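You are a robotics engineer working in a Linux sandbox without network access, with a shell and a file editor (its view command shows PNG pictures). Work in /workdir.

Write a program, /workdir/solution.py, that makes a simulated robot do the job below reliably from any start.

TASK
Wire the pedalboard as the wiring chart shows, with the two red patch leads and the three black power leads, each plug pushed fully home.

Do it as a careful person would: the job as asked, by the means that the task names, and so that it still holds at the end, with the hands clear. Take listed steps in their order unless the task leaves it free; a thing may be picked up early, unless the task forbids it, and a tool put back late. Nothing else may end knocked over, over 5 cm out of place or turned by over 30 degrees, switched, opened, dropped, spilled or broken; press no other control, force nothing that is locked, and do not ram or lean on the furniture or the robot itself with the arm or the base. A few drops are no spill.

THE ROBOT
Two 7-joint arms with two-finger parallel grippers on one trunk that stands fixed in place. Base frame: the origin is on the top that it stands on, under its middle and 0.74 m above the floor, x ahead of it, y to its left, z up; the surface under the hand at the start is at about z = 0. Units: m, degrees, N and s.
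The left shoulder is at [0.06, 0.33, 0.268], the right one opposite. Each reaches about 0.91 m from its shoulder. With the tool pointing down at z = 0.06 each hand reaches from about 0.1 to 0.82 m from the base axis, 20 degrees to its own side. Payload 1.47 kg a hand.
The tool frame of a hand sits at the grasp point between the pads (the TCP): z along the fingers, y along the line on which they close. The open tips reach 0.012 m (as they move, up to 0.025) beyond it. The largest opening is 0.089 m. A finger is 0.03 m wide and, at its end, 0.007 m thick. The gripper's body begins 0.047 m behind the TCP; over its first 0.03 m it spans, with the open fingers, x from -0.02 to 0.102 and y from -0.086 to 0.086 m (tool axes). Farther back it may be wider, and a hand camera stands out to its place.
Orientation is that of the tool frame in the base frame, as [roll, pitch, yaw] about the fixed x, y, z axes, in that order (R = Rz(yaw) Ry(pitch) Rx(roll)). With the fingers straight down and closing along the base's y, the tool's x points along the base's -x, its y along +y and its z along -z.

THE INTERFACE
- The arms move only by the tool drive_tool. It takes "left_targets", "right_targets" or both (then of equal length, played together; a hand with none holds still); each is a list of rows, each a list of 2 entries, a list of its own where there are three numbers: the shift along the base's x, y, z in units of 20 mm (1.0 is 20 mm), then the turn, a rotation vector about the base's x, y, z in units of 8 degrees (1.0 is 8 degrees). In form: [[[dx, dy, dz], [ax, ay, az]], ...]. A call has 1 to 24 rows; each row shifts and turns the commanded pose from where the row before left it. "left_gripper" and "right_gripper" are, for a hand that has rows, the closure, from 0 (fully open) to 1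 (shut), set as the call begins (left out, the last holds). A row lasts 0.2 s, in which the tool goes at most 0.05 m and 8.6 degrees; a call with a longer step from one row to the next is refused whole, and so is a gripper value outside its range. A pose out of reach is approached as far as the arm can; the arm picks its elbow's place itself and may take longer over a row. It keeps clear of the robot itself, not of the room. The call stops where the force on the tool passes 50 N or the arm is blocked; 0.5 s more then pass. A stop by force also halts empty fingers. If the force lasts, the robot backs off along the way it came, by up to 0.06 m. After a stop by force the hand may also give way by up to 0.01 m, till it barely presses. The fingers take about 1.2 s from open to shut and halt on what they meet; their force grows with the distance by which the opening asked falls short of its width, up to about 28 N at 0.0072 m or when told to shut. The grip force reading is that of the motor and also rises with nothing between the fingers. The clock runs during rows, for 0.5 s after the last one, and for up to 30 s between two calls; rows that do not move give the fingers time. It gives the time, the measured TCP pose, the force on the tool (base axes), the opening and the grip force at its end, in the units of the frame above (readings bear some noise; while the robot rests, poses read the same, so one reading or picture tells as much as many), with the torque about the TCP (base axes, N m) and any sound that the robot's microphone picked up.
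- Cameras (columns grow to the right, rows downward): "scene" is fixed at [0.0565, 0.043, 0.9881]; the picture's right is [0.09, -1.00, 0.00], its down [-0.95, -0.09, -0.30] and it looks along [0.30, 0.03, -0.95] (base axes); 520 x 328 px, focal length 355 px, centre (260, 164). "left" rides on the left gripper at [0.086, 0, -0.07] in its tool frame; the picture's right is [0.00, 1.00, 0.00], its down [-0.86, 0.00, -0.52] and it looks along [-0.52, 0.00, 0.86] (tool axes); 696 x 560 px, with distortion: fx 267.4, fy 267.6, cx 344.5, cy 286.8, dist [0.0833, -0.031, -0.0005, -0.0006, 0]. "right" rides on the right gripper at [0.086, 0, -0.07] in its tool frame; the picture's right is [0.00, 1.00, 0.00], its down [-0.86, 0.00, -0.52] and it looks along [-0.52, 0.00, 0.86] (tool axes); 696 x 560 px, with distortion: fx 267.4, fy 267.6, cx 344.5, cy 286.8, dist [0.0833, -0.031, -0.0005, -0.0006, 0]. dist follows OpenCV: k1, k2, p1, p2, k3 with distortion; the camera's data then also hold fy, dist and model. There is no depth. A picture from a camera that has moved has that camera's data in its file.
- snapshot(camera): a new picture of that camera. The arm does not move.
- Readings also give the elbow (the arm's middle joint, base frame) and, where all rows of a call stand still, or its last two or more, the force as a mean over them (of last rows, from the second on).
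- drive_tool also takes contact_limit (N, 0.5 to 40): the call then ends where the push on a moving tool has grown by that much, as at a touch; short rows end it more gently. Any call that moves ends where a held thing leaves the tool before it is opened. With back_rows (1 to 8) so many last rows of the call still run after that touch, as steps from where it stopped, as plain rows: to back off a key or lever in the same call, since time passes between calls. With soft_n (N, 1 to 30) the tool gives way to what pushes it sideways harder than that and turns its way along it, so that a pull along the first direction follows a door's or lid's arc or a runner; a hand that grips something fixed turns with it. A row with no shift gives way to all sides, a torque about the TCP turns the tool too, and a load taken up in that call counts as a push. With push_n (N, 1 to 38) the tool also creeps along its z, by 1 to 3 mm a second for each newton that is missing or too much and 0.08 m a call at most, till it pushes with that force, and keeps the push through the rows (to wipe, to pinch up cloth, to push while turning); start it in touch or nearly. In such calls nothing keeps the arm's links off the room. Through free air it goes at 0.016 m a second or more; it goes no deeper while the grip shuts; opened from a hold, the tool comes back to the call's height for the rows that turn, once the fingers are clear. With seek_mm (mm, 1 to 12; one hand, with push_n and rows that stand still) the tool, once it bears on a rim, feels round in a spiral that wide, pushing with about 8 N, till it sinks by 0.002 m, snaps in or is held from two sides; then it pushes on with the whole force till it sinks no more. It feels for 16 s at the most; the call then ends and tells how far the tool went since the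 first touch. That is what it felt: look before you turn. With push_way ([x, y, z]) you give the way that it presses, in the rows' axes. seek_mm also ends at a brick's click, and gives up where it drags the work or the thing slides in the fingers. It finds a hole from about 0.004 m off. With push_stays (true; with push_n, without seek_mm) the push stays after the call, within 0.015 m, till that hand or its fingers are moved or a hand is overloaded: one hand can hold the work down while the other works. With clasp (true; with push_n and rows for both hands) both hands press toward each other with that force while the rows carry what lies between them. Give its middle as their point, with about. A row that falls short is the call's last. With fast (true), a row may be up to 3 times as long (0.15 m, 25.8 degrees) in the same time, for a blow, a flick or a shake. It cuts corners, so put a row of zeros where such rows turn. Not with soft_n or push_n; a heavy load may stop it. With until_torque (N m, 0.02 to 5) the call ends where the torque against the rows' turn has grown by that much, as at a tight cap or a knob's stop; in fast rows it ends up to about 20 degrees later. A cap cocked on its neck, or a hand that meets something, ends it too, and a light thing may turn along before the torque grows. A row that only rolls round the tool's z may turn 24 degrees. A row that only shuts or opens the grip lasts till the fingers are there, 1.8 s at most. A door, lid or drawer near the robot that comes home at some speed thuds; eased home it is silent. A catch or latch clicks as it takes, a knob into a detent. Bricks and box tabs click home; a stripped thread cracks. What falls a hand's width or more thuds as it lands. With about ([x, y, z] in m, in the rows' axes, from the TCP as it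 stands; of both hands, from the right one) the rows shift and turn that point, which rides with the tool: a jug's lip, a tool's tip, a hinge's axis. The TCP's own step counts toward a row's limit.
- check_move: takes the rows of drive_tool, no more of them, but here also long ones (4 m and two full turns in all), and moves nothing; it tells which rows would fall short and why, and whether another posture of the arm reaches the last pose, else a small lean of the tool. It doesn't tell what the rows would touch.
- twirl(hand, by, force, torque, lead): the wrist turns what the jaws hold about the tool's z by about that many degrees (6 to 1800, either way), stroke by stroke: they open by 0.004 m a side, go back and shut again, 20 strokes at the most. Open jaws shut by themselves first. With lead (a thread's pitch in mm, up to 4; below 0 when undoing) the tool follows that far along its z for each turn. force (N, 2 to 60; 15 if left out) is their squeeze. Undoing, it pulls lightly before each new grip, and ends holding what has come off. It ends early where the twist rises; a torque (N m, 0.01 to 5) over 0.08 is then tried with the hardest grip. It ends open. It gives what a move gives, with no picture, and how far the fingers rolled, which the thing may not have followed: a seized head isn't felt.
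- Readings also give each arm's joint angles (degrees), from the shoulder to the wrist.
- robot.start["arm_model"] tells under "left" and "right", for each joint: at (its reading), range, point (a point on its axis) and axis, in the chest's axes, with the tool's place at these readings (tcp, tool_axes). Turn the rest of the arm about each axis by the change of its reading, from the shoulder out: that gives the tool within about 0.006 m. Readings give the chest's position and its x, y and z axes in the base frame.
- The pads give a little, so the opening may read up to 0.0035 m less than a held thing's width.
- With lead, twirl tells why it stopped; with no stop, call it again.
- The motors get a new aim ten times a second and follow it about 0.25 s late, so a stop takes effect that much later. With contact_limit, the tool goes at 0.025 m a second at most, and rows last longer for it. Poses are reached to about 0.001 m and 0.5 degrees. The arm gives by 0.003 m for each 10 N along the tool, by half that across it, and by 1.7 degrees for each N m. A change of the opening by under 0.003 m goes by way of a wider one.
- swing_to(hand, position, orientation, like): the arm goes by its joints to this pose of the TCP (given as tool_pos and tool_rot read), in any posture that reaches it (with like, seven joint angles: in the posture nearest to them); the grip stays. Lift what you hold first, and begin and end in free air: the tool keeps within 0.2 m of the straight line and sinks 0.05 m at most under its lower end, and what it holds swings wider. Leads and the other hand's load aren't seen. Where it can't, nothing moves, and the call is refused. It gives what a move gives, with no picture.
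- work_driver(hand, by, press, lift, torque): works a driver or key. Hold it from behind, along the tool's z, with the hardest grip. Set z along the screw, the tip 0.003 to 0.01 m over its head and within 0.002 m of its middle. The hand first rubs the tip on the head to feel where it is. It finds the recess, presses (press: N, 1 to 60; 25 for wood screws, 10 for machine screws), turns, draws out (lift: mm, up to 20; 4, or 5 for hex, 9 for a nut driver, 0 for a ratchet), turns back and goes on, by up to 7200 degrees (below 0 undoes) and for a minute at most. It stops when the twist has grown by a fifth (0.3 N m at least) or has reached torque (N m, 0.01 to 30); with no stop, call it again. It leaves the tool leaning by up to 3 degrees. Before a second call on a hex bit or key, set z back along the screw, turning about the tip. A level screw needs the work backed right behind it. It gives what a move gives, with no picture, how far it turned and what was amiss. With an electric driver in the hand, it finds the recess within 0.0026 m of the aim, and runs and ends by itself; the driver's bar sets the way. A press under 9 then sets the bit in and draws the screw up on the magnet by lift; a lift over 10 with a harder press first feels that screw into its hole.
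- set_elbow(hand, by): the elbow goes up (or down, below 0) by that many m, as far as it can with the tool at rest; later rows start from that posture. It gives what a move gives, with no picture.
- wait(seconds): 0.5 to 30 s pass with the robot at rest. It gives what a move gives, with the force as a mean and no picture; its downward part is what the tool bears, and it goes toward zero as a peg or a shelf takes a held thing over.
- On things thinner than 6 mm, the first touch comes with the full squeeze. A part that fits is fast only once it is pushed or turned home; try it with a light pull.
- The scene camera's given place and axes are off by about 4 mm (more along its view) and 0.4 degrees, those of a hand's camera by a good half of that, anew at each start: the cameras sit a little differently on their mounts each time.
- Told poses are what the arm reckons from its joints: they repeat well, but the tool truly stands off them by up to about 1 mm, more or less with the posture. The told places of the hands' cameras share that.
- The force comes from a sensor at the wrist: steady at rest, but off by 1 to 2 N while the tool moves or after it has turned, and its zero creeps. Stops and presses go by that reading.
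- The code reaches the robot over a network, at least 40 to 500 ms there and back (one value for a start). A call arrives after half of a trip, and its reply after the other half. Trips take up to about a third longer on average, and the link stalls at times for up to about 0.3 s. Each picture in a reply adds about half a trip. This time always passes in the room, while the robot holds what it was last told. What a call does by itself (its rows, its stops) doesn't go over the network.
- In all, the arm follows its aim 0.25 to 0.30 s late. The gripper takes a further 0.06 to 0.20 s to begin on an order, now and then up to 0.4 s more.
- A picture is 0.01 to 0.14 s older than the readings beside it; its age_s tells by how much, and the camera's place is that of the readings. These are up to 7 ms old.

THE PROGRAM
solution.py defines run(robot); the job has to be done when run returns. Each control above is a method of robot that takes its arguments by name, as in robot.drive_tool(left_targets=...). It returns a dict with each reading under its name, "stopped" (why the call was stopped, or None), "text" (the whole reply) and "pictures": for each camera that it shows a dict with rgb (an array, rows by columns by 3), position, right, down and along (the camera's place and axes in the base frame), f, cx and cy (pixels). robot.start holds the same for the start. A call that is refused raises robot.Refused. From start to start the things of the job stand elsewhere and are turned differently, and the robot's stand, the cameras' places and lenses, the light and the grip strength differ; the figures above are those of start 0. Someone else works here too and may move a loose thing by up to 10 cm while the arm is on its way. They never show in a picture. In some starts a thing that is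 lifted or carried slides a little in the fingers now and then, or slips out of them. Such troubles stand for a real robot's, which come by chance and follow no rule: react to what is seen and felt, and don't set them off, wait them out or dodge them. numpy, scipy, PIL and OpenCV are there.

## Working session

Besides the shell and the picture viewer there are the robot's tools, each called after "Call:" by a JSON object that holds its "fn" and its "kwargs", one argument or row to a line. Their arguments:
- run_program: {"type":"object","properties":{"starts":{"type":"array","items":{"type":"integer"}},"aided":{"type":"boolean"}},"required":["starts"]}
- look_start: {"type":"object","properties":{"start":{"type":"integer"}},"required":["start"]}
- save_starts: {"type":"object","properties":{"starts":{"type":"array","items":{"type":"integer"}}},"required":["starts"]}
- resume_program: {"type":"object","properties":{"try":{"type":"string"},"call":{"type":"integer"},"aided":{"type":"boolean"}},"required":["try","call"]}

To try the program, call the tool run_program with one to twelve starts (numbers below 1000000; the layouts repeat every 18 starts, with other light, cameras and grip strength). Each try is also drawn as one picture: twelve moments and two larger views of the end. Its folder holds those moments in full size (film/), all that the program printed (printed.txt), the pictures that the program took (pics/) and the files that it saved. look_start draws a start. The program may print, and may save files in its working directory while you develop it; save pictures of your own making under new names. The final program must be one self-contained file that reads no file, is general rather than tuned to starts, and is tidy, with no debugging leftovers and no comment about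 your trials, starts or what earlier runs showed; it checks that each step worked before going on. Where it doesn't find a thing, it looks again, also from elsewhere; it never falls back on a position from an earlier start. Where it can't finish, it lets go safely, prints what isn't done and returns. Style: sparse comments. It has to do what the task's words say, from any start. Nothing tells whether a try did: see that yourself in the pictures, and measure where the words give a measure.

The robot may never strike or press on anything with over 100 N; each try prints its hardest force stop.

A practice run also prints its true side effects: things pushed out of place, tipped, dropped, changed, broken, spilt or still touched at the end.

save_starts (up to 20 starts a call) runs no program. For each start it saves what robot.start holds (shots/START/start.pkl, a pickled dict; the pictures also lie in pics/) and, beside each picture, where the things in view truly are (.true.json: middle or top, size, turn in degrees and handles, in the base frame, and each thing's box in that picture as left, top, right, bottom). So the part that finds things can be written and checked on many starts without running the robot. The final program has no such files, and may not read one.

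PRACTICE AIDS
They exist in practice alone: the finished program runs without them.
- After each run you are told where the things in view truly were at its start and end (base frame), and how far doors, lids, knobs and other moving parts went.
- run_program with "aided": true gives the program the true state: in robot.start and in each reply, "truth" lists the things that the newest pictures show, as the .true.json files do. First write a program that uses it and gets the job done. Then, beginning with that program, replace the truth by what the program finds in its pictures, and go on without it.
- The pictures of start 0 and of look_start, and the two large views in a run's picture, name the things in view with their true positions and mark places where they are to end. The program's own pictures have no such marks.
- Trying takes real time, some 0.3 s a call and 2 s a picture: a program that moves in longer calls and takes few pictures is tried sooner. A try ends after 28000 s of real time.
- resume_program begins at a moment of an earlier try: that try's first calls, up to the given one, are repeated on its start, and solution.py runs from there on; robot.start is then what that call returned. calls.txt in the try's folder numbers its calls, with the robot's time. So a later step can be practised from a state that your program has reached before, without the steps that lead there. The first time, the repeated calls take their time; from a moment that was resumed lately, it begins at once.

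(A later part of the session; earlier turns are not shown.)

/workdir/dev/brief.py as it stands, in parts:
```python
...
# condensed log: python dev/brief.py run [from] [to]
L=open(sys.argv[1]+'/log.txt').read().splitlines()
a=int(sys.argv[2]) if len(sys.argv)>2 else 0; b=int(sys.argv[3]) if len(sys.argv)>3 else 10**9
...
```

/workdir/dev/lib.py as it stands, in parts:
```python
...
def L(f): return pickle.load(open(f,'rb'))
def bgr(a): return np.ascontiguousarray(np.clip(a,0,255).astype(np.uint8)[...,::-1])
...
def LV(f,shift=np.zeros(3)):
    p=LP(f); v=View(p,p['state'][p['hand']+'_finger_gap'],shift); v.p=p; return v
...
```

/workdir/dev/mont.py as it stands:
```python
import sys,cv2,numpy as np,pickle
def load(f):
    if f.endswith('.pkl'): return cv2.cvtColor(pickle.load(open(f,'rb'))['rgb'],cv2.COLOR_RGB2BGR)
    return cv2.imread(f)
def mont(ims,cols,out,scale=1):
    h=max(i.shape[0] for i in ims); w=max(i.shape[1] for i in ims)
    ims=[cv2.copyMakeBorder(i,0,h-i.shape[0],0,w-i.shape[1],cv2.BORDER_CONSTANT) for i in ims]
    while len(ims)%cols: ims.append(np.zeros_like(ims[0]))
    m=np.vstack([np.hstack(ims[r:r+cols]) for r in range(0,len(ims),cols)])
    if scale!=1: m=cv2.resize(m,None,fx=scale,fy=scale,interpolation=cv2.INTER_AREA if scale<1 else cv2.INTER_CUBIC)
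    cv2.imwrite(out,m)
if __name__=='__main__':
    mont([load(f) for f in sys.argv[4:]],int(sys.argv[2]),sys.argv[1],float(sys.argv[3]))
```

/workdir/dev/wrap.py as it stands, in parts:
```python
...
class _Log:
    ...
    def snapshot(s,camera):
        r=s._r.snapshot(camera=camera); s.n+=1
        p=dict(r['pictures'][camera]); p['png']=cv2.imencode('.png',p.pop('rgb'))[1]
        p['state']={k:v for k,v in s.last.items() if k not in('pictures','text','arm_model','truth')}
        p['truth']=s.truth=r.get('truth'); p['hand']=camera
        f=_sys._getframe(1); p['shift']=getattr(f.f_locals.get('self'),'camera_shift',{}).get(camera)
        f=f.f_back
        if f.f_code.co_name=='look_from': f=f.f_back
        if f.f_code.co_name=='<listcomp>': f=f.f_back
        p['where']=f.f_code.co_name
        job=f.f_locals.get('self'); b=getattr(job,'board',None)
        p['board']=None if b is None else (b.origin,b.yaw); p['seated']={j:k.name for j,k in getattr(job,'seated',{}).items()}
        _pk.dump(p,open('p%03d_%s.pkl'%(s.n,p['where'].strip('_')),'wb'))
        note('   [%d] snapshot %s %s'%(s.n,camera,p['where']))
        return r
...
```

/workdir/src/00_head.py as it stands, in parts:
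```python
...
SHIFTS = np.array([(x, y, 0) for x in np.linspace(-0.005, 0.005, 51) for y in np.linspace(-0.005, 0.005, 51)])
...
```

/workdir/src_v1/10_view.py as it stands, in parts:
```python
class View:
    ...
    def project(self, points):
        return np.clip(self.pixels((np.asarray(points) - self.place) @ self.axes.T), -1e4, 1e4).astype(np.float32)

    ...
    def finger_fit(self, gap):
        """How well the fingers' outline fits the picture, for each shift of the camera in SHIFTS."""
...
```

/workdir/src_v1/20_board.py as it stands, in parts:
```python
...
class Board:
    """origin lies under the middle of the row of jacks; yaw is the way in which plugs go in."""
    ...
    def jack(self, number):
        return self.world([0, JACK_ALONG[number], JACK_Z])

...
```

View /workdir/runs/008_start30/film.png

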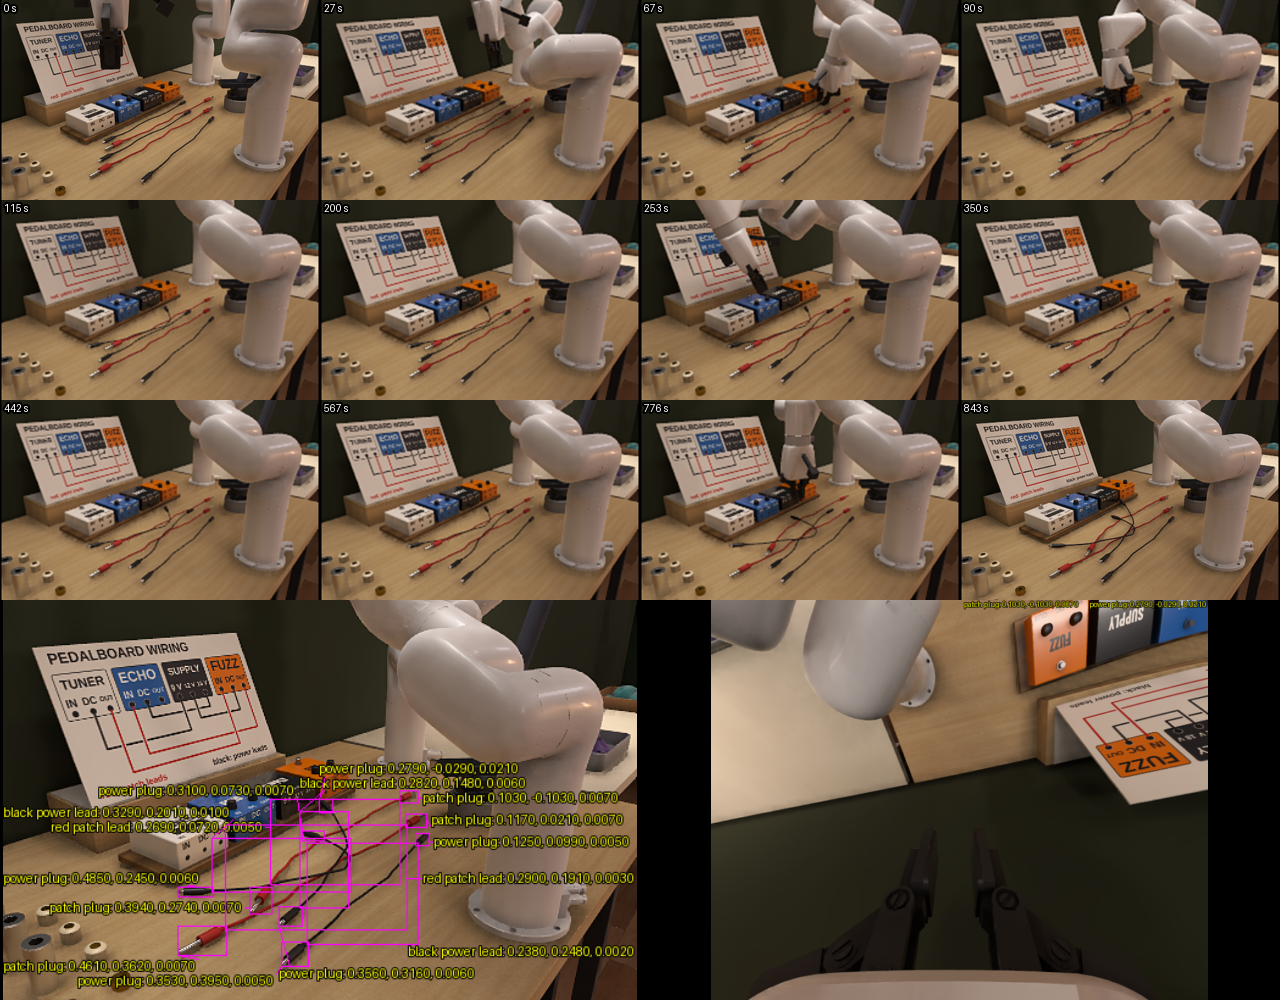

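```bash
cd /workdir && cat > dev/kin.py <<'E'
exec(open('/workdir/dev/lib.py').read())
import re
M=L('shots/0/start.pkl')['arm_model']
def fk(hand,q):
    m=M[hand]; R=np.eye(3); t=np.zeros(3); P=[];A=[]
    for p,a,d in zip(m['point'],m['axis'],np.radians(np.subtract(q,m['at']))):
        p=np.array(p);a=np.array(a)/np.linalg.norm(a); P.append(R@p+t+[0,0,.268]);A.append(R@a)
        Q=Rotation.from_rotvec(a*d).as_matrix(); t=t+R@(p-Q@p); R=R@Q
    return R@m['tcp']+t+[0,0,.268],R@np.array(m['tool_axes']).T,np.array(P),np.array(A)
def track(hand,q,pos,rot,n=20,W=np.ones(7)):
    q=np.array(q,float); p0,R0,_,_=fk(hand,q); rv=(rot*Rotation.from_matrix(R0).inv()).as_rotvec()
    for k in range(1,n+1):
        pt=p0+(pos-p0)*k/n; Rt=Rotation.from_rotvec(rv*k/n)*Rotation.from_matrix(R0)
        for _ in range(2):
            p,R,P,A=fk(hand,q); J=np.r_[np.cross(A,p-P).T,A.T]*W
            q+=np.degrees(W*np.linalg.lstsq(J,np.r_[pt-p,(Rt*Rotation.from_matrix(R).inv()).as_rotvec()],rcond=None)[0])
    return q
def calls(run):
    for l in open(run+'/log.txt'):
        m=re.match(r'\s+\[(\d+)\] (\d+)s (\S+) ([lr]) (\[.*?\]) (\[.*?\]) J(\[.*?\])',l)
        if m: yield int(m[1]),int(m[2]),m[3],{'l':'left','r':'right'}[m[4]],np.array(eval(m[5]))/1000,Rotation.from_euler('xyz',eval(m[6]),degrees=True),np.array(eval(m[7])),l
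E
cat > /tmp/k.py <<'E'
exec(open('/workdir/dev/kin.py').read())
last={}
for n,t,w,h,pos,rot,q,l in calls('runs/008_start21'):
    if n>215: break
    if h in last and np.linalg.norm(pos-last[h][0])>0.05:
        e=track(h,last[h][1],pos,rot)
        print(n,t,w[:10],h[0],np.round(pos*1000).astype(int),q,'minnorm diff',np.round(q-e).astype(int)[[0,2,4]],'!' if 'reach' in l else '')
    last[h]=(pos,q)
E
python /tmp/k.py
```

```text
2 4 park l [210 360 479] [  19  -52   -9  112   -8  119 -114] minnorm diff [1 0 0] 
5 10 look_from r [504  28 348] [  89   -6  -40  117  -53   44 -104] minnorm diff [-2  2  0] 
7 13 look_from r [329  17 160] [  92   10  -47  119   18   67 -148] minnorm diff [ 2 -3  0] 
11 19 park r [ 210 -360  480] [ 65 -61 -18 109 -20 129 -79] minnorm diff [ 2 -1 -1] 
12 22 look_from l [336  15 160] [  42    3    1  124   12   64 -140] minnorm diff [ 1 -1  0] 
16 26 look_from l [431  22 240] [  34   18   -2   91   14   92 -147] minnorm diff [ 0  0 -1] 
18 35 park l [211 360 480] [  16  -51   -8  111   -7  119 -116] minnorm diff [-1  1  1] 
20 37 look_from r [ 318 -147  120] [ 78 -42 -63 163 -20  37 -64] minnorm diff [0 1 2] 
22 40 come_down r [310 -92  46] [ 94  -3 -51 155  -4  27 -54] minnorm diff [-10  11   3] 
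25 45 pick_up r [306 -69 110] [ 93 -28 -60 160  -7  25 -60] minnorm diff [  5  -7 -10] 
26 49 sight_jack r [397  25 120] [ 162  -22 -110  126  -41   46 -106] minnorm diff [-4  6 -5] 
28 51 insert r [403  -2  55] [ 164  -34 -118  125  -43   46 -110] minnorm diff [0 0 0] 
41 64 look_from r [429  24 241] [ 172  -44 -112   80  -20   97 -124] minnorm diff [-1  1 -1] 
43 72 park r [ 210 -360  480] [ 62 -60 -18 109 -19 128 -81] minnorm diff [-1  0  0] 
45 74 look_from l [227 321 120] [ -31  -65    2  181   26   74 -117] minnorm diff [-20  28  26] 
50 82 look_from l [431  21 239] [  -2   23   42   91    2   90 -136] minnorm diff [ 1 -1  1] 
53 90 park l [210 359 479] [ -27  -50    5  112    5  118 -145] minnorm diff [-2  1  1] 
57 95 look_from r [431  21 241] [ 173  -42 -114   80  -18   97 -126] minnorm diff [-3  7 -5] 
59 102 park r [ 210 -360  480] [ 60 -60 -17 110 -19 127 -83] minnorm diff [-2  0  0] 
61 104 look_from l [226 320 120] [ -38  -66   11  181   34   78 -123] minnorm diff [1 0 0] 
66 112 look_from l [431  21 240] [  -4   24   44   91    1   90 -135] minnorm diff [ 0 -2  1] 
69 120 come_down l [246 231  46] [ 10 -34  28 179  28  34 -66] minnorm diff [ 15 -22 -20] 
72 128 draw_out l [292 211  32] [  4 -15  29 171  19  24 -63] minnorm diff [ 1 -1  0] 
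75 134 draw_out l [293 211 123] [  6 -37  23 166  18  50 -64] minnorm diff [0 0 0] 
76 137 look_from l [431  21 240] [  22   19   13   91   11   91 -143] minnorm diff [ 5 -5  1] 
79 144 look_from l [274 304 120] [ -12  -48   -5  176   25   57 -111] minnorm diff [-1  1  0] 
81 147 come_down l [284 251  46] [ -3 -26  31 174  25  31 -78] minnorm diff [0 1 0] 
84 152 pick_up l [288 227 110] [  4 -43   9 176  39  46 -97] minnorm diff [0 1 0] 
85 156 sight_jack l [388 161 120] [  11  -15   19  154   -1   32 -146] minnorm diff [ 1 -1  0] 
87 158 insert l [391 190  56] [   9   -1   14  152    0   30 -154] minnorm diff [ 1 -1  0] 
100 171 look_from l [430  20 240] [  17   19   19   91    9   91 -142] minnorm diff [0 0 0] 
102 179 park l [211 359 479] [  -5  -50   -2  112   -2  118 -129] minnorm diff [-2  1  0] 
104 182 look_from r [ 411 -325  120] [ 72 -59 -83 144 -40  59 -72] minnorm diff [0 0 1] 
106 184 come_down r [ 407 -270   47] [ 97 -33 -93 149 -53  43 -49] minnorm diff [0 0 2] 
109 190 pick_up r [ 404 -246  111] [ 82 -53 -83 148 -39  50 -64] minnorm diff [0 0 1] 
110 193 sight_jack r [403 -41 120] [137 -41 -88 133 -61  58 -98] minnorm diff [ 0  1 -2] 
112 195 insert r [409 -69  56] [ 141  -48 -100  131  -61   58 -105] minnorm diff [0 1 0] 
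123 206 look_from r [431  23 241] [ 169  -53 -100   79  -30  101 -117] minnorm diff [ 0 -1  0] 
125 213 park r [ 210 -359  480] [ 73 -63 -18 108 -21 131 -72] minnorm diff [-1  0  0] 
127 215 look_from l [362 183 119] [  -3  -19   17  157   45   45 -111] minnorm diff [ 0 -1  0] 
129 219 come_down l [362 129  47] [-13   2  46 151  -2  28 -56] minnorm diff [-7  6 -1] 
132 224 pick_up l [362 106 109] [  -3  -13   33  153   49   36 -100] minnorm diff [ 6 -7 -2] 
133 228 sight_jack l [395  46 120] [   1   -1   41  139  -12   35 -124] minnorm diff [ 3 -3  0] 
135 230 insert l [398  77  55] [  -4   12   40  139  -14   33 -130] minnorm diff [-2  2 -1] 
147 242 look_from l [430  21 241] [  -3   23   43   91    1   90 -136] minnorm diff [ 0 -1  0] 
150 249 look_from l [338 272 120] [ -28  -28   24  162   45   57 -125] minnorm diff [0 0 0] 
152 251 come_down l [341 217  46] [-34 -17  62 162  30  30 -90] minnorm diff [-2  2  1] 
155 257 pick_up l [340 194 111] [ -19  -26   34  161   52   49 -116] minnorm diff [ 2 -2 -1] 
156 260 sight_jack l [392 129 120] [ -14  -16   50  150   11   32 -150] minnorm diff [ 2 -1 -1] 
158 262 insert l [376 158  54] [ -18   -1   47  151    2   29 -149] minnorm diff [ 3 -3  0] 
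179 282 look_from l [431  21 240] [  -6   25   48   91   -1   90 -134] minnorm diff [ 0 -1  0] 
181 289 park l [210 359 479] [ -31  -50    6  112    6  119 -147] minnorm diff [0 0 1] 
183 292 look_from r [ 358 -284  120] [ 73 -80 -79 151 -53  74 -61] minnorm diff [0 0 1] 
185 294 come_down r [ 350 -227   47] [ 97 -57 -85 155 -71  62 -32] minnorm diff [0 0 2] 
188 300 pick_up r [ 345 -204  111] [ 84 -74 -79 156 -57  63 -47] minnorm diff [0 0 0] 
189 303 sight_jack r [404 -90 120] [127 -62 -80 138 -74  74 -96] minnorm diff [0 0 0] 
191 305 insert r [ 392 -119   54] [ 127  -66  -91  138  -74   72 -101] minnorm diff [0 0 0] 
210 324 look_from r [430  23 240] [ 169  -61  -90   78  -38  106 -112] minnorm diff [0 0 1] 
213 330 look_from r [ 300 -363  120] [ 45 -80 -74 159 -48  78 -73] minnorm diff [1 0 0] 
215 333 come_down r [ 297 -308   46] [ 64 -56 -75 169 -68  59 -42] minnorm diff [-1  1  2] 
```

```bash
cd /workdir && cat > /tmp/f.py <<'E'
exec(open('/workdir/dev/lib.py').read())
for f in sorted(glob.glob('runs/008_start21/p*.pkl'))[:34]:
    v=LV(f); h=v.p['hand']; g=v.p['state'][h+'_finger_gap']
    if 0.015<g<0.035:
        fit=v.finger_fit(g); print(f[-22:],h,g,np.round(SHIFTS[fit.argmax()][:2]*1000,1),round(float(fit.max()),2),np.round(v.p['shift']*1000,1))
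ims=[]
for n in (8,220,222,304,306,372):
    f=glob.glob('runs/008_start21/p%03d*'%n)[0]; v=LV(f); v=LV(f,v.p['shift']); im=bgr(v.rgb*(0.75+0.25*v.free[...,None])); B=Board(*v.p['board'])
    for j in range(12):
        if j not in v.p['seated']:
            u=v.project(B.jack(j)); cv2.circle(im,tuple(np.round(u).astype(int).tolist()),9,(0,255,0),1)
    ims.append(im[140:500])
mont(ims,2,'v/a.png',1.2)
E
python /tmp/f.py
```

```text
21/p004_find_board.pkl right 0.022 [-2.4  4.4] 0.14 [0. 0. 0.]
21/p006_read_links.pkl right 0.022 [-2.  5.] 0.34 [0. 0. 0.]
21/p008_set_camera.pkl right 0.022 [-2.6  2.4] 0.25 [-2.  5.  0.]
21/p010_set_camera.pkl right 0.022 [-1.   2.2] 0.2 [-2.  5.  0.]
21/p013_set_camera.pkl left 0.0223 [1.4 1.4] 0.34 [0. 0. 0.]
21/p015_set_camera.pkl left 0.0223 [1.2 2.8] 0.23 [1.4 1.4 0. ]
rt21/p017_overview.pkl left 0.0223 [-3.6  2.6] 0.14 [ 1.4  1.4 -3.6]
art21/p021_pick_up.pkl right 0.022 [-1.4  2.4] 0.26 [-2.   5.   4.6]
rt21/p042_overview.pkl right 0.0217 [4.4 2.8] 0.12 [-1.4  2.4  4.6]
art21/p046_pick_up.pkl left 0.0223 [1.4 1.2] 0.51 [ 1.4  1.4 -3.6]
rt21/p051_overview.pkl left 0.0217 [4.4 2.2] 0.14 [ 1.4  1.2 -3.6]
rt21/p058_overview.pkl right 0.0217 [-2.6  2.6] 0.14 [-1.4  2.4  4.6]
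art21/p062_pick_up.pkl left 0.0217 [1.4 1.2] 0.52 [ 1.4  1.2 -3.6]
rt21/p067_overview.pkl left 0.0217 [4.  2.2] 0.14 [ 1.4  1.2 -3.6]
rt21/p077_overview.pkl left 0.022 [4.4 2.2] 0.14 [ 1.4  1.2 -3.6]
art21/p080_pick_up.pkl left 0.022 [1.4 1.2] 0.49 [ 1.4  1.2 -3.6]
rt21/p101_overview.pkl left 0.0217 [4.2 2. ] 0.15 [ 1.4  1.2 -3.6]
art21/p105_pick_up.pkl right 0.0217 [-1.8  2.4] 0.37 [-1.4  2.4  4.6]
rt21/p124_overview.pkl right 0.0217 [3.6 3.2] 0.13 [-1.6  2.4  4.6]
art21/p128_pick_up.pkl left 0.0217 [1.4 1.2] 0.37 [ 1.4  1.2 -3.6]
rt21/p148_overview.pkl left 0.0217 [4.6 3. ] 0.14 [ 1.4  1.2 -3.6]
art21/p151_pick_up.pkl left 0.0217 [1.4 1.2] 0.49 [ 1.4  1.2 -3.6]
rt21/p180_overview.pkl left 0.0217 [4.6 2.8] 0.15 [ 1.4  1.2 -3.6]
art21/p184_pick_up.pkl right 0.0217 [-1.8  2.4] 0.33 [-1.6  2.4  4.6]
rt21/p211_overview.pkl right 0.022 [-2.6  2.6] 0.12 [-1.6  2.4  4.6]
art21/p214_pick_up.pkl right 0.022 [-1.8  2.4] 0.38 [-1.6  2.4  4.6]
```

View /workdir/v/a.png

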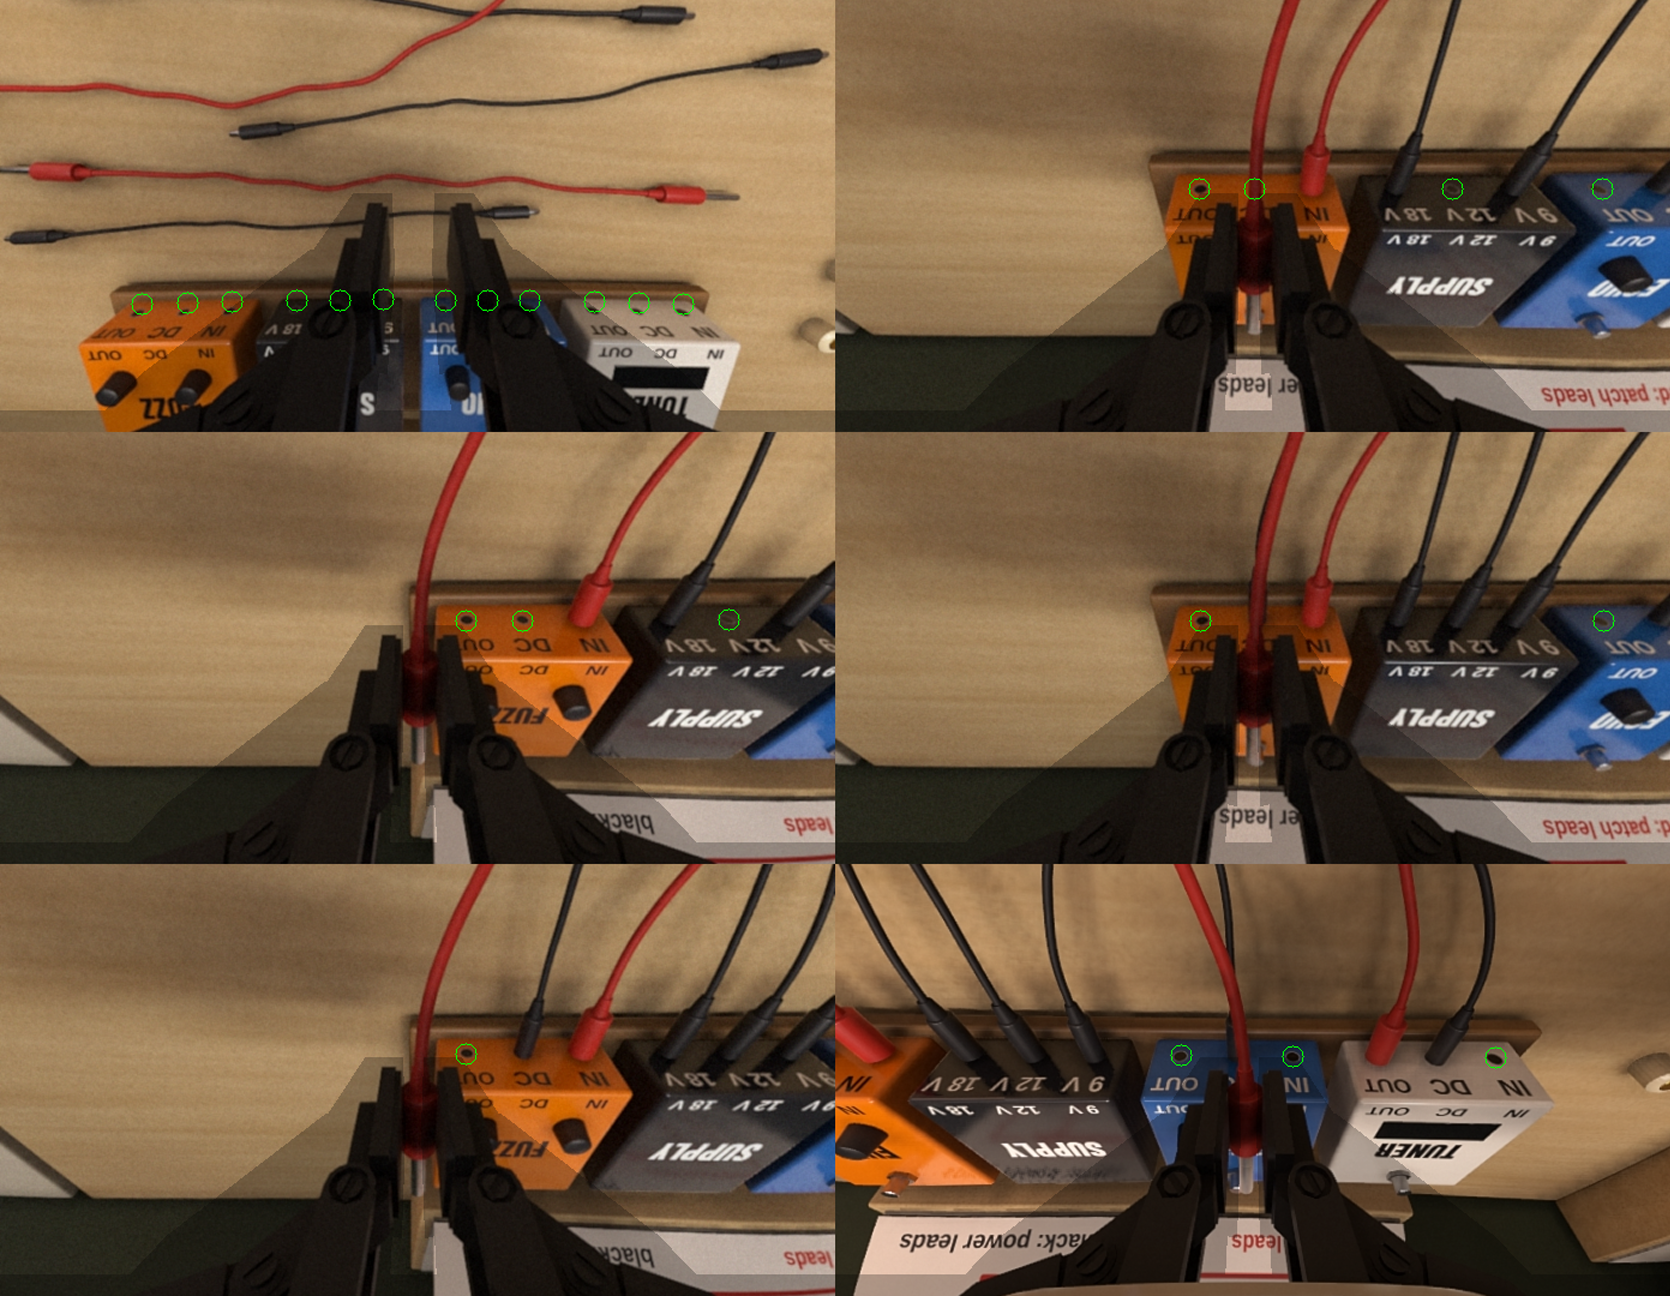

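```bash
cd /workdir && ls && wc -l src/*.py dev/*.py && cat src/00_head.py src/10_view.py src/20_board.py
```

```text
dev
pics
runs
shots
solution.py
src
src_v1
start0
v
   75 src/00_head.py
  105 src/10_view.py
  148 src/20_board.py
   65 src/30_chart.py
  139 src/40_leads.py
  128 src/45_trace.py
  156 src/50_arms.py
  122 src/55_grasp.py
   60 src/57_plan.py
  417 src/60_job.py
   37 dev/base.py
   21 dev/brief.py
   18 dev/exp.py
   28 dev/geo.py
   21 dev/kin.py
   26 dev/lib.py
   13 dev/mont.py
   44 dev/wrap.py
 1623 total
"""Wires the pedalboard as its chart shows: reads the chart, traces the leads, plugs them in."""
import itertools
from dataclasses import dataclass, field
from functools import cached_property

import cv2
import numpy as np
from scipy import ndimage
from scipy.optimize import least_squares, minimize
from scipy.spatial.transform import Rotation

UP = np.array([0.0, 0.0, 1.0])
SIDES = {"left": 1, "right": -1}
HANDS = tuple(SIDES)

BOXES = ("TUNER", "ECHO", "SUPPLY", "FUZZ")
BOX_PITCH, BOX_WIDTH, BOX_DEPTH = 0.115, 0.099, 0.110
BOX_FOOT, BOX_TOP, KNOB_TOP = 0.020, 0.064, 0.078
JACK_PITCH, JACK_Z = 0.033, 0.035
JACK_ALONG = np.array([(1.5 - b) * BOX_PITCH + (1 - j) * JACK_PITCH for b in range(4) for j in range(3)])
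JACK_NAMES = [f"{box} {port}" for box in BOXES
              for port in (("9 V", "12 V", "18 V") if box == "SUPPLY" else ("IN", "DC", "OUT"))]
PLATE_FRONT, PLATE_BACK, PLATE_HALF = -0.007, 0.121, 0.240

GRIP_Z, TRAVEL_Z = 0.0262, 0.11
CAMERA_AT = np.array([0.086, 0.0, -0.07])
CAMERA_AXES = np.array([[0.0, 1.0, 0.0], [-0.856, 0.0, -0.517], [-0.517, 0.0, 0.856]])
TIP_SEEN = -0.001
SHIFTS = np.array([(x, y, 0) for x in np.linspace(-0.005, 0.005, 51) for y in np.linspace(-0.005, 0.005, 51)])
# Takes a colour, relative to the table's, apart into wood, red and grey.
UNMIX = np.linalg.inv([[1, 1, 1], [1, 0.3, 0.33], [1, 1.17, 1.54]]).astype(np.float32)


@dataclass(frozen=True)
class Kind:
    name: str
    layer: int
    radius: float
    body: float
    pin: float
    cable: float
    cable_radius: float
    relief: float = 0.010


PATCH = Kind("red", 0, 0.007, 0.030, 0.028, 0.428, 0.0023)
POWER = Kind("black", 1, 0.0055, 0.028, 0.010, 0.331, 0.0018)
KINDS = (PATCH, POWER)


def heading(yaw):
    return np.array([np.cos(yaw), np.sin(yaw), 0.0])


def beside(yaw):
    return np.array([-np.sin(yaw), np.cos(yaw), 0.0])


def wrap(angle):
    return (angle + np.pi) % (2 * np.pi) - np.pi


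def ramp(x, zero, one):
    return np.clip((x - zero) / (one - zero), 0, 1).astype(np.float32)


def sample(image, uv, outside=0.0):
    """Bilinear lookup at pixel places of any shape (..., 2)."""
    flat = np.asarray(uv, np.float32).reshape(-1, 2)
    padded = np.zeros((-(-len(flat) // 1024) * 1024, 2), np.float32)
    padded[:len(flat)] = flat
    values = cv2.remap(image, padded.reshape(-1, 1024, 2), None, cv2.INTER_LINEAR, borderValue=(outside,) * 4)
    return values.reshape(len(padded), -1)[:len(flat)].reshape(np.shape(uv)[:-1] + image.shape[2:])


class View:
    """A hand camera's picture, its colours taken relative to the table's."""

    def __init__(self, picture, gap, shift=np.zeros(3)):
        self.rgb = np.asarray(picture["rgb"], np.float32)
        self.axes = np.array([picture["right"], picture["down"], picture["along"]], float)
        self.place = np.array(picture["position"], float) + shift @ self.axes
        self.focal = np.array([picture["f"], picture.get("fy", picture["f"])], float)
        self.centre = np.array([picture["cx"], picture["cy"]], float)
        self.dist = np.array(picture.get("dist", np.zeros(5)), float)
        self.free = self._clear_of_hand(gap)
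        red, green, blue = np.moveaxis(self.rgb + 1, -1, 0)
        wood = (self.free > 0) & (red > 45) & (abs(green / red - 0.78) < 0.13) & (abs(blue / red - 0.54) < 0.14)
        self.wood = np.median(self.rgb[wood], axis=0) if wood.sum() > 500 else np.array([165.0, 128.0, 87.0])
        self.tone = ((self.rgb + 1) / self.wood).astype(np.float32)

    def _clear_of_hand(self, gap):
        free = np.ones(self.rgb.shape[:2], np.float32)
        free[482:] = 0
        half = gap / 2
        tip = finger_reach(gap)
        for side in (-1, 1):
            outline = [(x, side * (half + y), z) for x in (-0.019, 0.019)
                       for y, z in ((-0.003, tip + 0.003), (0.011, tip + 0.003), (-0.003, tip - 0.04), (0.02, tip - 0.035))]
            link = [(x, side * (half + y), tip + z) for x in (-0.021, 0.021)
                    for y, z in ((0.0, -0.03), (0.018, -0.028), (0.04, -0.06), (0.0, -0.06), (0.045, -0.075))]
            for part in (outline, link):
                uv = self.pixels((np.array(part) - CAMERA_AT) @ CAMERA_AXES.T)
                cv2.fillConvexPoly(free, cv2.convexHull(np.clip(uv, -2000, 2000).astype(np.int32)), 0)
        return free

    def pixels(self, local):
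        depth = np.maximum(local[..., 2], 1e-4)
        x, y = local[..., 0] / depth, local[..., 1] / depth
        r2 = np.minimum(x * x + y * y, 3.2)
        k1, k2, p1, p2, k3 = self.dist
        gain = 1 + r2 * (k1 + r2 * (k2 + r2 * k3))
        return np.stack([x * gain + 2 * p1 * x * y + p2 * (r2 + 2 * x * x),
                         y * gain + p1 * (r2 + 2 * y * y) + 2 * p2 * x * y], -1) * self.focal + self.centre

    def project(self, points):
        return np.clip(self.pixels((np.asarray(points) - self.place) @ self.axes.T), -1e4, 1e4).astype(np.float32)

    def at(self, image, points, outside=0.0):
        return sample(image, self.project(points), outside)

    def on_plane(self, points, height):
        """Where the lines of sight through these points meet a level plane."""
        rays = np.asarray(points) - self.place
        return self.place + rays * ((height - self.place[2]) / rays[..., 2:])

    def sees(self, points):
        return self.at(self.free, points) > 0.99

    @cached_property
    def shade(self):
        return np.log(self.rgb.max(axis=-1) + 12)

    def paints(self):
        """How much each pixel looks like each box's paint."""
        red, green, blue = np.moveaxis(self.tone, -1, 0)
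        white = ramp(blue / red, 1.15, 1.4) * ramp(blue / red, 2.6, 2.0) * ramp(green, 0.7, 1.0)
        blues = ramp(blue / red, 2.3, 4.0) * ramp(blue, 0.4, 0.7)
        black = ramp(green, 0.6, 0.35) * ramp(blue / red, 0.9, 1.25) * ramp(blue / red, 3.2, 2.2)
        orange = ramp(blue / red, 0.7, 0.25) * ramp(green / red, 0.40, 0.50) * ramp(green / red, 0.88, 0.76)
        return [paint * self.free for paint in (white, blues, black, orange)]

    @cached_property
    def layers(self):
        """Per pixel: how red, how black, and how unlike the bare table it is."""
        wood, red, _ = np.moveaxis(self.tone @ UNMIX, -1, 0)
        bright = np.maximum(self.tone[..., 1], 0.05)
        bare = ((abs(wood / bright - 1) < 0.4) & (abs(red / bright) < 0.12) & (bright > 0.35)) * self.free
        small = cv2.resize(np.dstack([bright * bare, bare]).astype(np.float32), None, fx=0.25, fy=0.25, interpolation=cv2.INTER_AREA)
        spread = sum(cv2.GaussianBlur(small, (0, 0), sigma) * weight for sigma, weight in ((4, 1), (14, 0.05)))
        light = cv2.resize((spread[..., 0] + 1e-5) / (spread[..., 1] + 1e-5), bright.shape[::-1])
        redness = ramp(red / light, 0.10, 0.55) * ramp(red / np.maximum(self.tone[..., 0], 0.1), 0.15, 0.5)
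        foreign = ramp(cv2.GaussianBlur(wood, (0, 0), 0.7) / light, 0.62, 0.2)
        dark = ramp(self.tone[..., 0] / light, 0.72, 0.36)
        sheen = ramp(foreign, 0.6, 1.0) * ramp(self.tone[..., 0] / light, 1.0, 0.7)
        black = np.maximum(dark, sheen) * (1 - ramp(redness, 0.15, 0.6))
        return np.dstack([redness, black, np.maximum(np.maximum(redness, black), foreign)])

    def finger_fit(self, gap):
        """How well the fingers' outline fits the picture, for each shift of the camera in SHIFTS."""
        tip, half = finger_reach(gap) + TIP_SEEN, gap / 2
        probes = []
        for side in (-1, 1):
            edges = [((0.015, side * (half + y), tip), (0, -1)) for y in np.linspace(0.003, 0.006, 8)]
            edges += [((0.015, side * (half + 0.007), tip - z), (side, 0)) for z in np.linspace(0.002, 0.016, 6)]
            edges += [((x, side * half, tip), (-side, 0)) for x in np.linspace(-0.012, 0.01, 6)]
            for point, out in edges:
                local = (np.array(point) - CAMERA_AT) @ CAMERA_AXES.T
                uv = self.pixels(local - SHIFTS)
                probes.append([uv + np.multiply(out, 1.2), uv - np.multiply(out, 1.2)])
        shade = cv2.GaussianBlur(self.tone[..., 0], (0, 0), 0.6)
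        outer, inner = np.moveaxis(sample(shade, np.array(probes)), 1, 0)
        return np.clip(outer - inner, -0.2, 0.8).mean(axis=0)


def finger_reach(gap):
    """How far the fingertips stand beyond the TCP at this opening."""
    return np.interp(gap, [0.0, 0.015, 0.027, 0.036, 0.045, 0.062, 0.089], [0.0246, 0.0255, 0.0254, 0.0247, 0.024, 0.021, 0.0128])


@dataclass
class Board:
    """origin lies under the middle of the row of jacks; yaw is the way in which plugs go in."""
    origin: np.ndarray
    yaw: float

    def world(self, local):
        return self.origin + np.asarray(local, float) @ self.axes()

    def local(self, points):
        return (np.asarray(points) - self.origin) @ self.axes().T

    def axes(self):
        return np.array([heading(self.yaw), beside(self.yaw), UP])

    def jack(self, number):
        return self.world([0, JACK_ALONG[number], JACK_Z])

    def moved(self, ahead, along, turn):
        return Board(self.world([ahead, along, 0]), self.yaw + turn)

    def apart(self, other):
        return max(np.linalg.norm(self.jack(j) - other.jack(j)) for j in (0, 11))


def box_middle(box):
    return (1.5 - box) * BOX_PITCH


def rough_board(views):
    """The best place for the four painted tops, over the whole table."""
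    step = 0.004
    axis = np.arange(-0.5, 0.5, step)
    plane = np.stack([*np.meshgrid(axis + 0.45, axis, indexing="ij"), np.full((len(axis),) * 2, BOX_TOP)], -1)
    paints = [view.paints() for view in views]
    seen = sum(view.sees(plane).astype(np.float32) for view in views)
    maps = [sum(view.at(paint[box], plane) for view, paint in zip(views, paints)) / np.maximum(seen, 1) for box in range(4)]
    middle = (len(axis) - 1) / 2
    best = (-np.inf, None)
    for yaw in np.radians(np.arange(-80, 81, 2.5)):
        turn = cv2.getRotationMatrix2D((middle, middle), -np.degrees(yaw), 1)
        score = 0
        for box, weight in enumerate((0.7, 1.2, 0.7, 1.2)):
            turned = cv2.warpAffine(maps[box].astype(np.float32), turn, (len(axis),) * 2)
            inside = cv2.blur(turned, (25, 27))
            around = cv2.blur(turned, (35, 27)) * 35 / 10 - inside * 25 / 10
            around += np.roll(cv2.blur(turned, (25, 7)), -17, axis=0)
            score = score + weight * np.roll(inside - 0.4 * around, -round(box_middle(box) / step), axis=1)
        row, column = np.unravel_index(np.argmax(score), score.shape)
        if score[row, column] > best[0]:
            centre = np.array([0.45 - step / 2, -step / 2, 0])
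            centre = centre + ((row - middle) * heading(yaw) + (column - middle) * beside(yaw)) * step
            best = (score[row, column], Board(centre - heading(yaw) * BOX_DEPTH / 2, yaw))
    return best[1]


def box_edges(box):
    """Points on a box's edges and the ways out of it there, in the board's axes."""
    spread = np.linspace(0.08, 0.92, 14)[:, None]
    left, right = box_middle(box) + BOX_WIDTH / 2, box_middle(box) - BOX_WIDTH / 2
    edges = [((BOX_DEPTH, left, BOX_TOP), (BOX_DEPTH, right, BOX_TOP), (1, 0, 0)),
             ((0, left, BOX_TOP), (0, right, BOX_TOP), (-1, 0, 0)),
             ((0, left, BOX_FOOT), (0, right, BOX_FOOT), (-0.7, 0, -0.7))]
    for side, way in ((left, 1), (right, -1)):
        edges.append(((0, side, BOX_TOP), (BOX_DEPTH, side, BOX_TOP), (0, way, 0)))
    points = np.concatenate([np.array(a) * (1 - spread) + np.array(b) * spread for a, b, _ in edges])
    return points, np.repeat([way for _, _, way in edges], len(spread), axis=0)


def fit_board(views, board):
    """Fits the boxes' outlines. Returns the board and how well its paint matches, from 0 to 1."""
    paints = [view.paints() for view in views]
    edges = [box_edges(box) for box in range(4)]

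    def misfit(change, start, reach):
        trial = start.moved(change[0], change[1], change[2] / 0.2)
        total = 0.0
        for box, (points, out) in enumerate(edges):
            offsets = np.array([0.3, 0.65, 1.0])[:, None, None] * reach * out
            probes = trial.world(np.stack([points - offsets, points + offsets]))
            for view, paint in zip(views, paints):
                uv = view.project(probes)
                inner, outer = sample(paint[box], uv)
                total += ((inner - outer) * (sample(view.free, uv).min(axis=(0, 1)) > 0.99)).sum()
        return -total

    for reach in (0.012, 0.004):
        simplex = np.vstack([np.zeros(3), np.eye(3) * reach * 0.7])
        found = minimize(misfit, np.zeros(3), args=(board, reach), method="Nelder-Mead",
                         options=dict(initial_simplex=simplex, xatol=2e-4, fatol=1.0, maxfev=120)).x
        board = board.moved(found[0], found[1], found[2] / 0.2)
    spots = np.array([(x, y, BOX_TOP) for x in np.linspace(0.01, 0.1, 8) for y in np.linspace(-0.04, 0.04, 8)])
    matches = []
    for box in range(4):
        points = board.world(spots + [0, box_middle(box), 0])
        seen = sum(view.sees(points).sum() for view in views)
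        if seen > 15:
            matches.append(sum(view.at(paint[box], points).sum() for view, paint in zip(views, paints)) / seen)
    return board, float(np.mean(matches)) if len(matches) > 1 else 0.0


def spot_jack(view, board, jack, reach):
    """The pixel near its expected place that looks most like this empty jack, and how much it does."""
    angles = np.linspace(0, 2 * np.pi, 12, endpoint=False)
    circle = np.stack([0 * angles, np.cos(angles), np.sin(angles)], -1)
    centre = np.array([0, JACK_ALONG[jack], JACK_Z])
    rim = 0.0034 if jack % 3 == 1 and jack // 3 != 2 else 0.0039
    for step, half in ((0.0006, (reach, 0.7 * reach)), (0.0001, (0.0012, 0.0012))):
        along, up = np.meshgrid(*(np.arange(-h, h + step / 2, step) for h in half), indexing="ij")
        centres = centre + np.stack([0 * up, along, up], -1)
        hole, ring, face = (view.at(view.shade, board.world(centres[..., None, :] + circle * r)) for r in (0.0016, rim, rim + 0.0022))
        if jack // 3 == 2:
            rise = 2.5 * (ring - np.maximum(hole, face - 0.1))
        else:
            rise = (ring + face) / 2 - hole - 0.5 * np.ptp(hole, axis=-1, keepdims=True)
        marks = ndimage.gaussian_filter(np.sort(rise, axis=-1)[..., :8].mean(axis=-1), 0.0004 / step, mode="nearest")
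        centre = centres[np.unravel_index(np.argmax(marks), marks.shape)]
    clear = view.sees(board.world(centre + circle * 0.006)).all()
    return view.project(board.world(centre)), float(marks.max()) * clear


def fit_jacks(view, board, empty, reach=0.008, depth_error=1e-5):
    """Fits the board to its empty jacks. Returns it, the jacks that agree, and the camera's shift along its view."""
    spots = {jack: spot_jack(view, board, jack, reach) for jack in empty if view.sees(board.jack(jack))}
    jacks = np.array([jack for jack, (_, mark) in spots.items() if mark > 0.1], int)
    if not len(jacks):
        return board, [], 0.0
    pixels = np.array([spots[jack][0] for jack in jacks])
    places = np.array([(0, JACK_ALONG[jack], JACK_Z) for jack in jacks])

    def misses(change):
        points = board.moved(*change[:3]).world(places) - change[3] * view.axes[2]
        return view.pixels((points - view.place) @ view.axes.T) - pixels

    def solve(chosen):
        def residuals(change):
            return np.r_[misses(change)[chosen].ravel() / 0.4, change / [reach, reach, 0.015, depth_error]]
        return least_squares(residuals, np.zeros(4), loss="soft_l1", x_scale=0.001).x

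    indices = range(len(jacks))
    trials = [solve([a, b]) for a in indices for b in indices if b - a in (0, 4)]
    change = min(trials, key=lambda c: np.minimum(np.linalg.norm(misses(c), axis=1), 2.5).sum() + np.linalg.norm(c[:2]) / reach)
    for limit in (3.0, 1.8):
        agree = np.linalg.norm(misses(change), axis=1) < limit
        change = solve(agree)
    return board.moved(*change[:3]), jacks[agree].tolist(), change[3]
```

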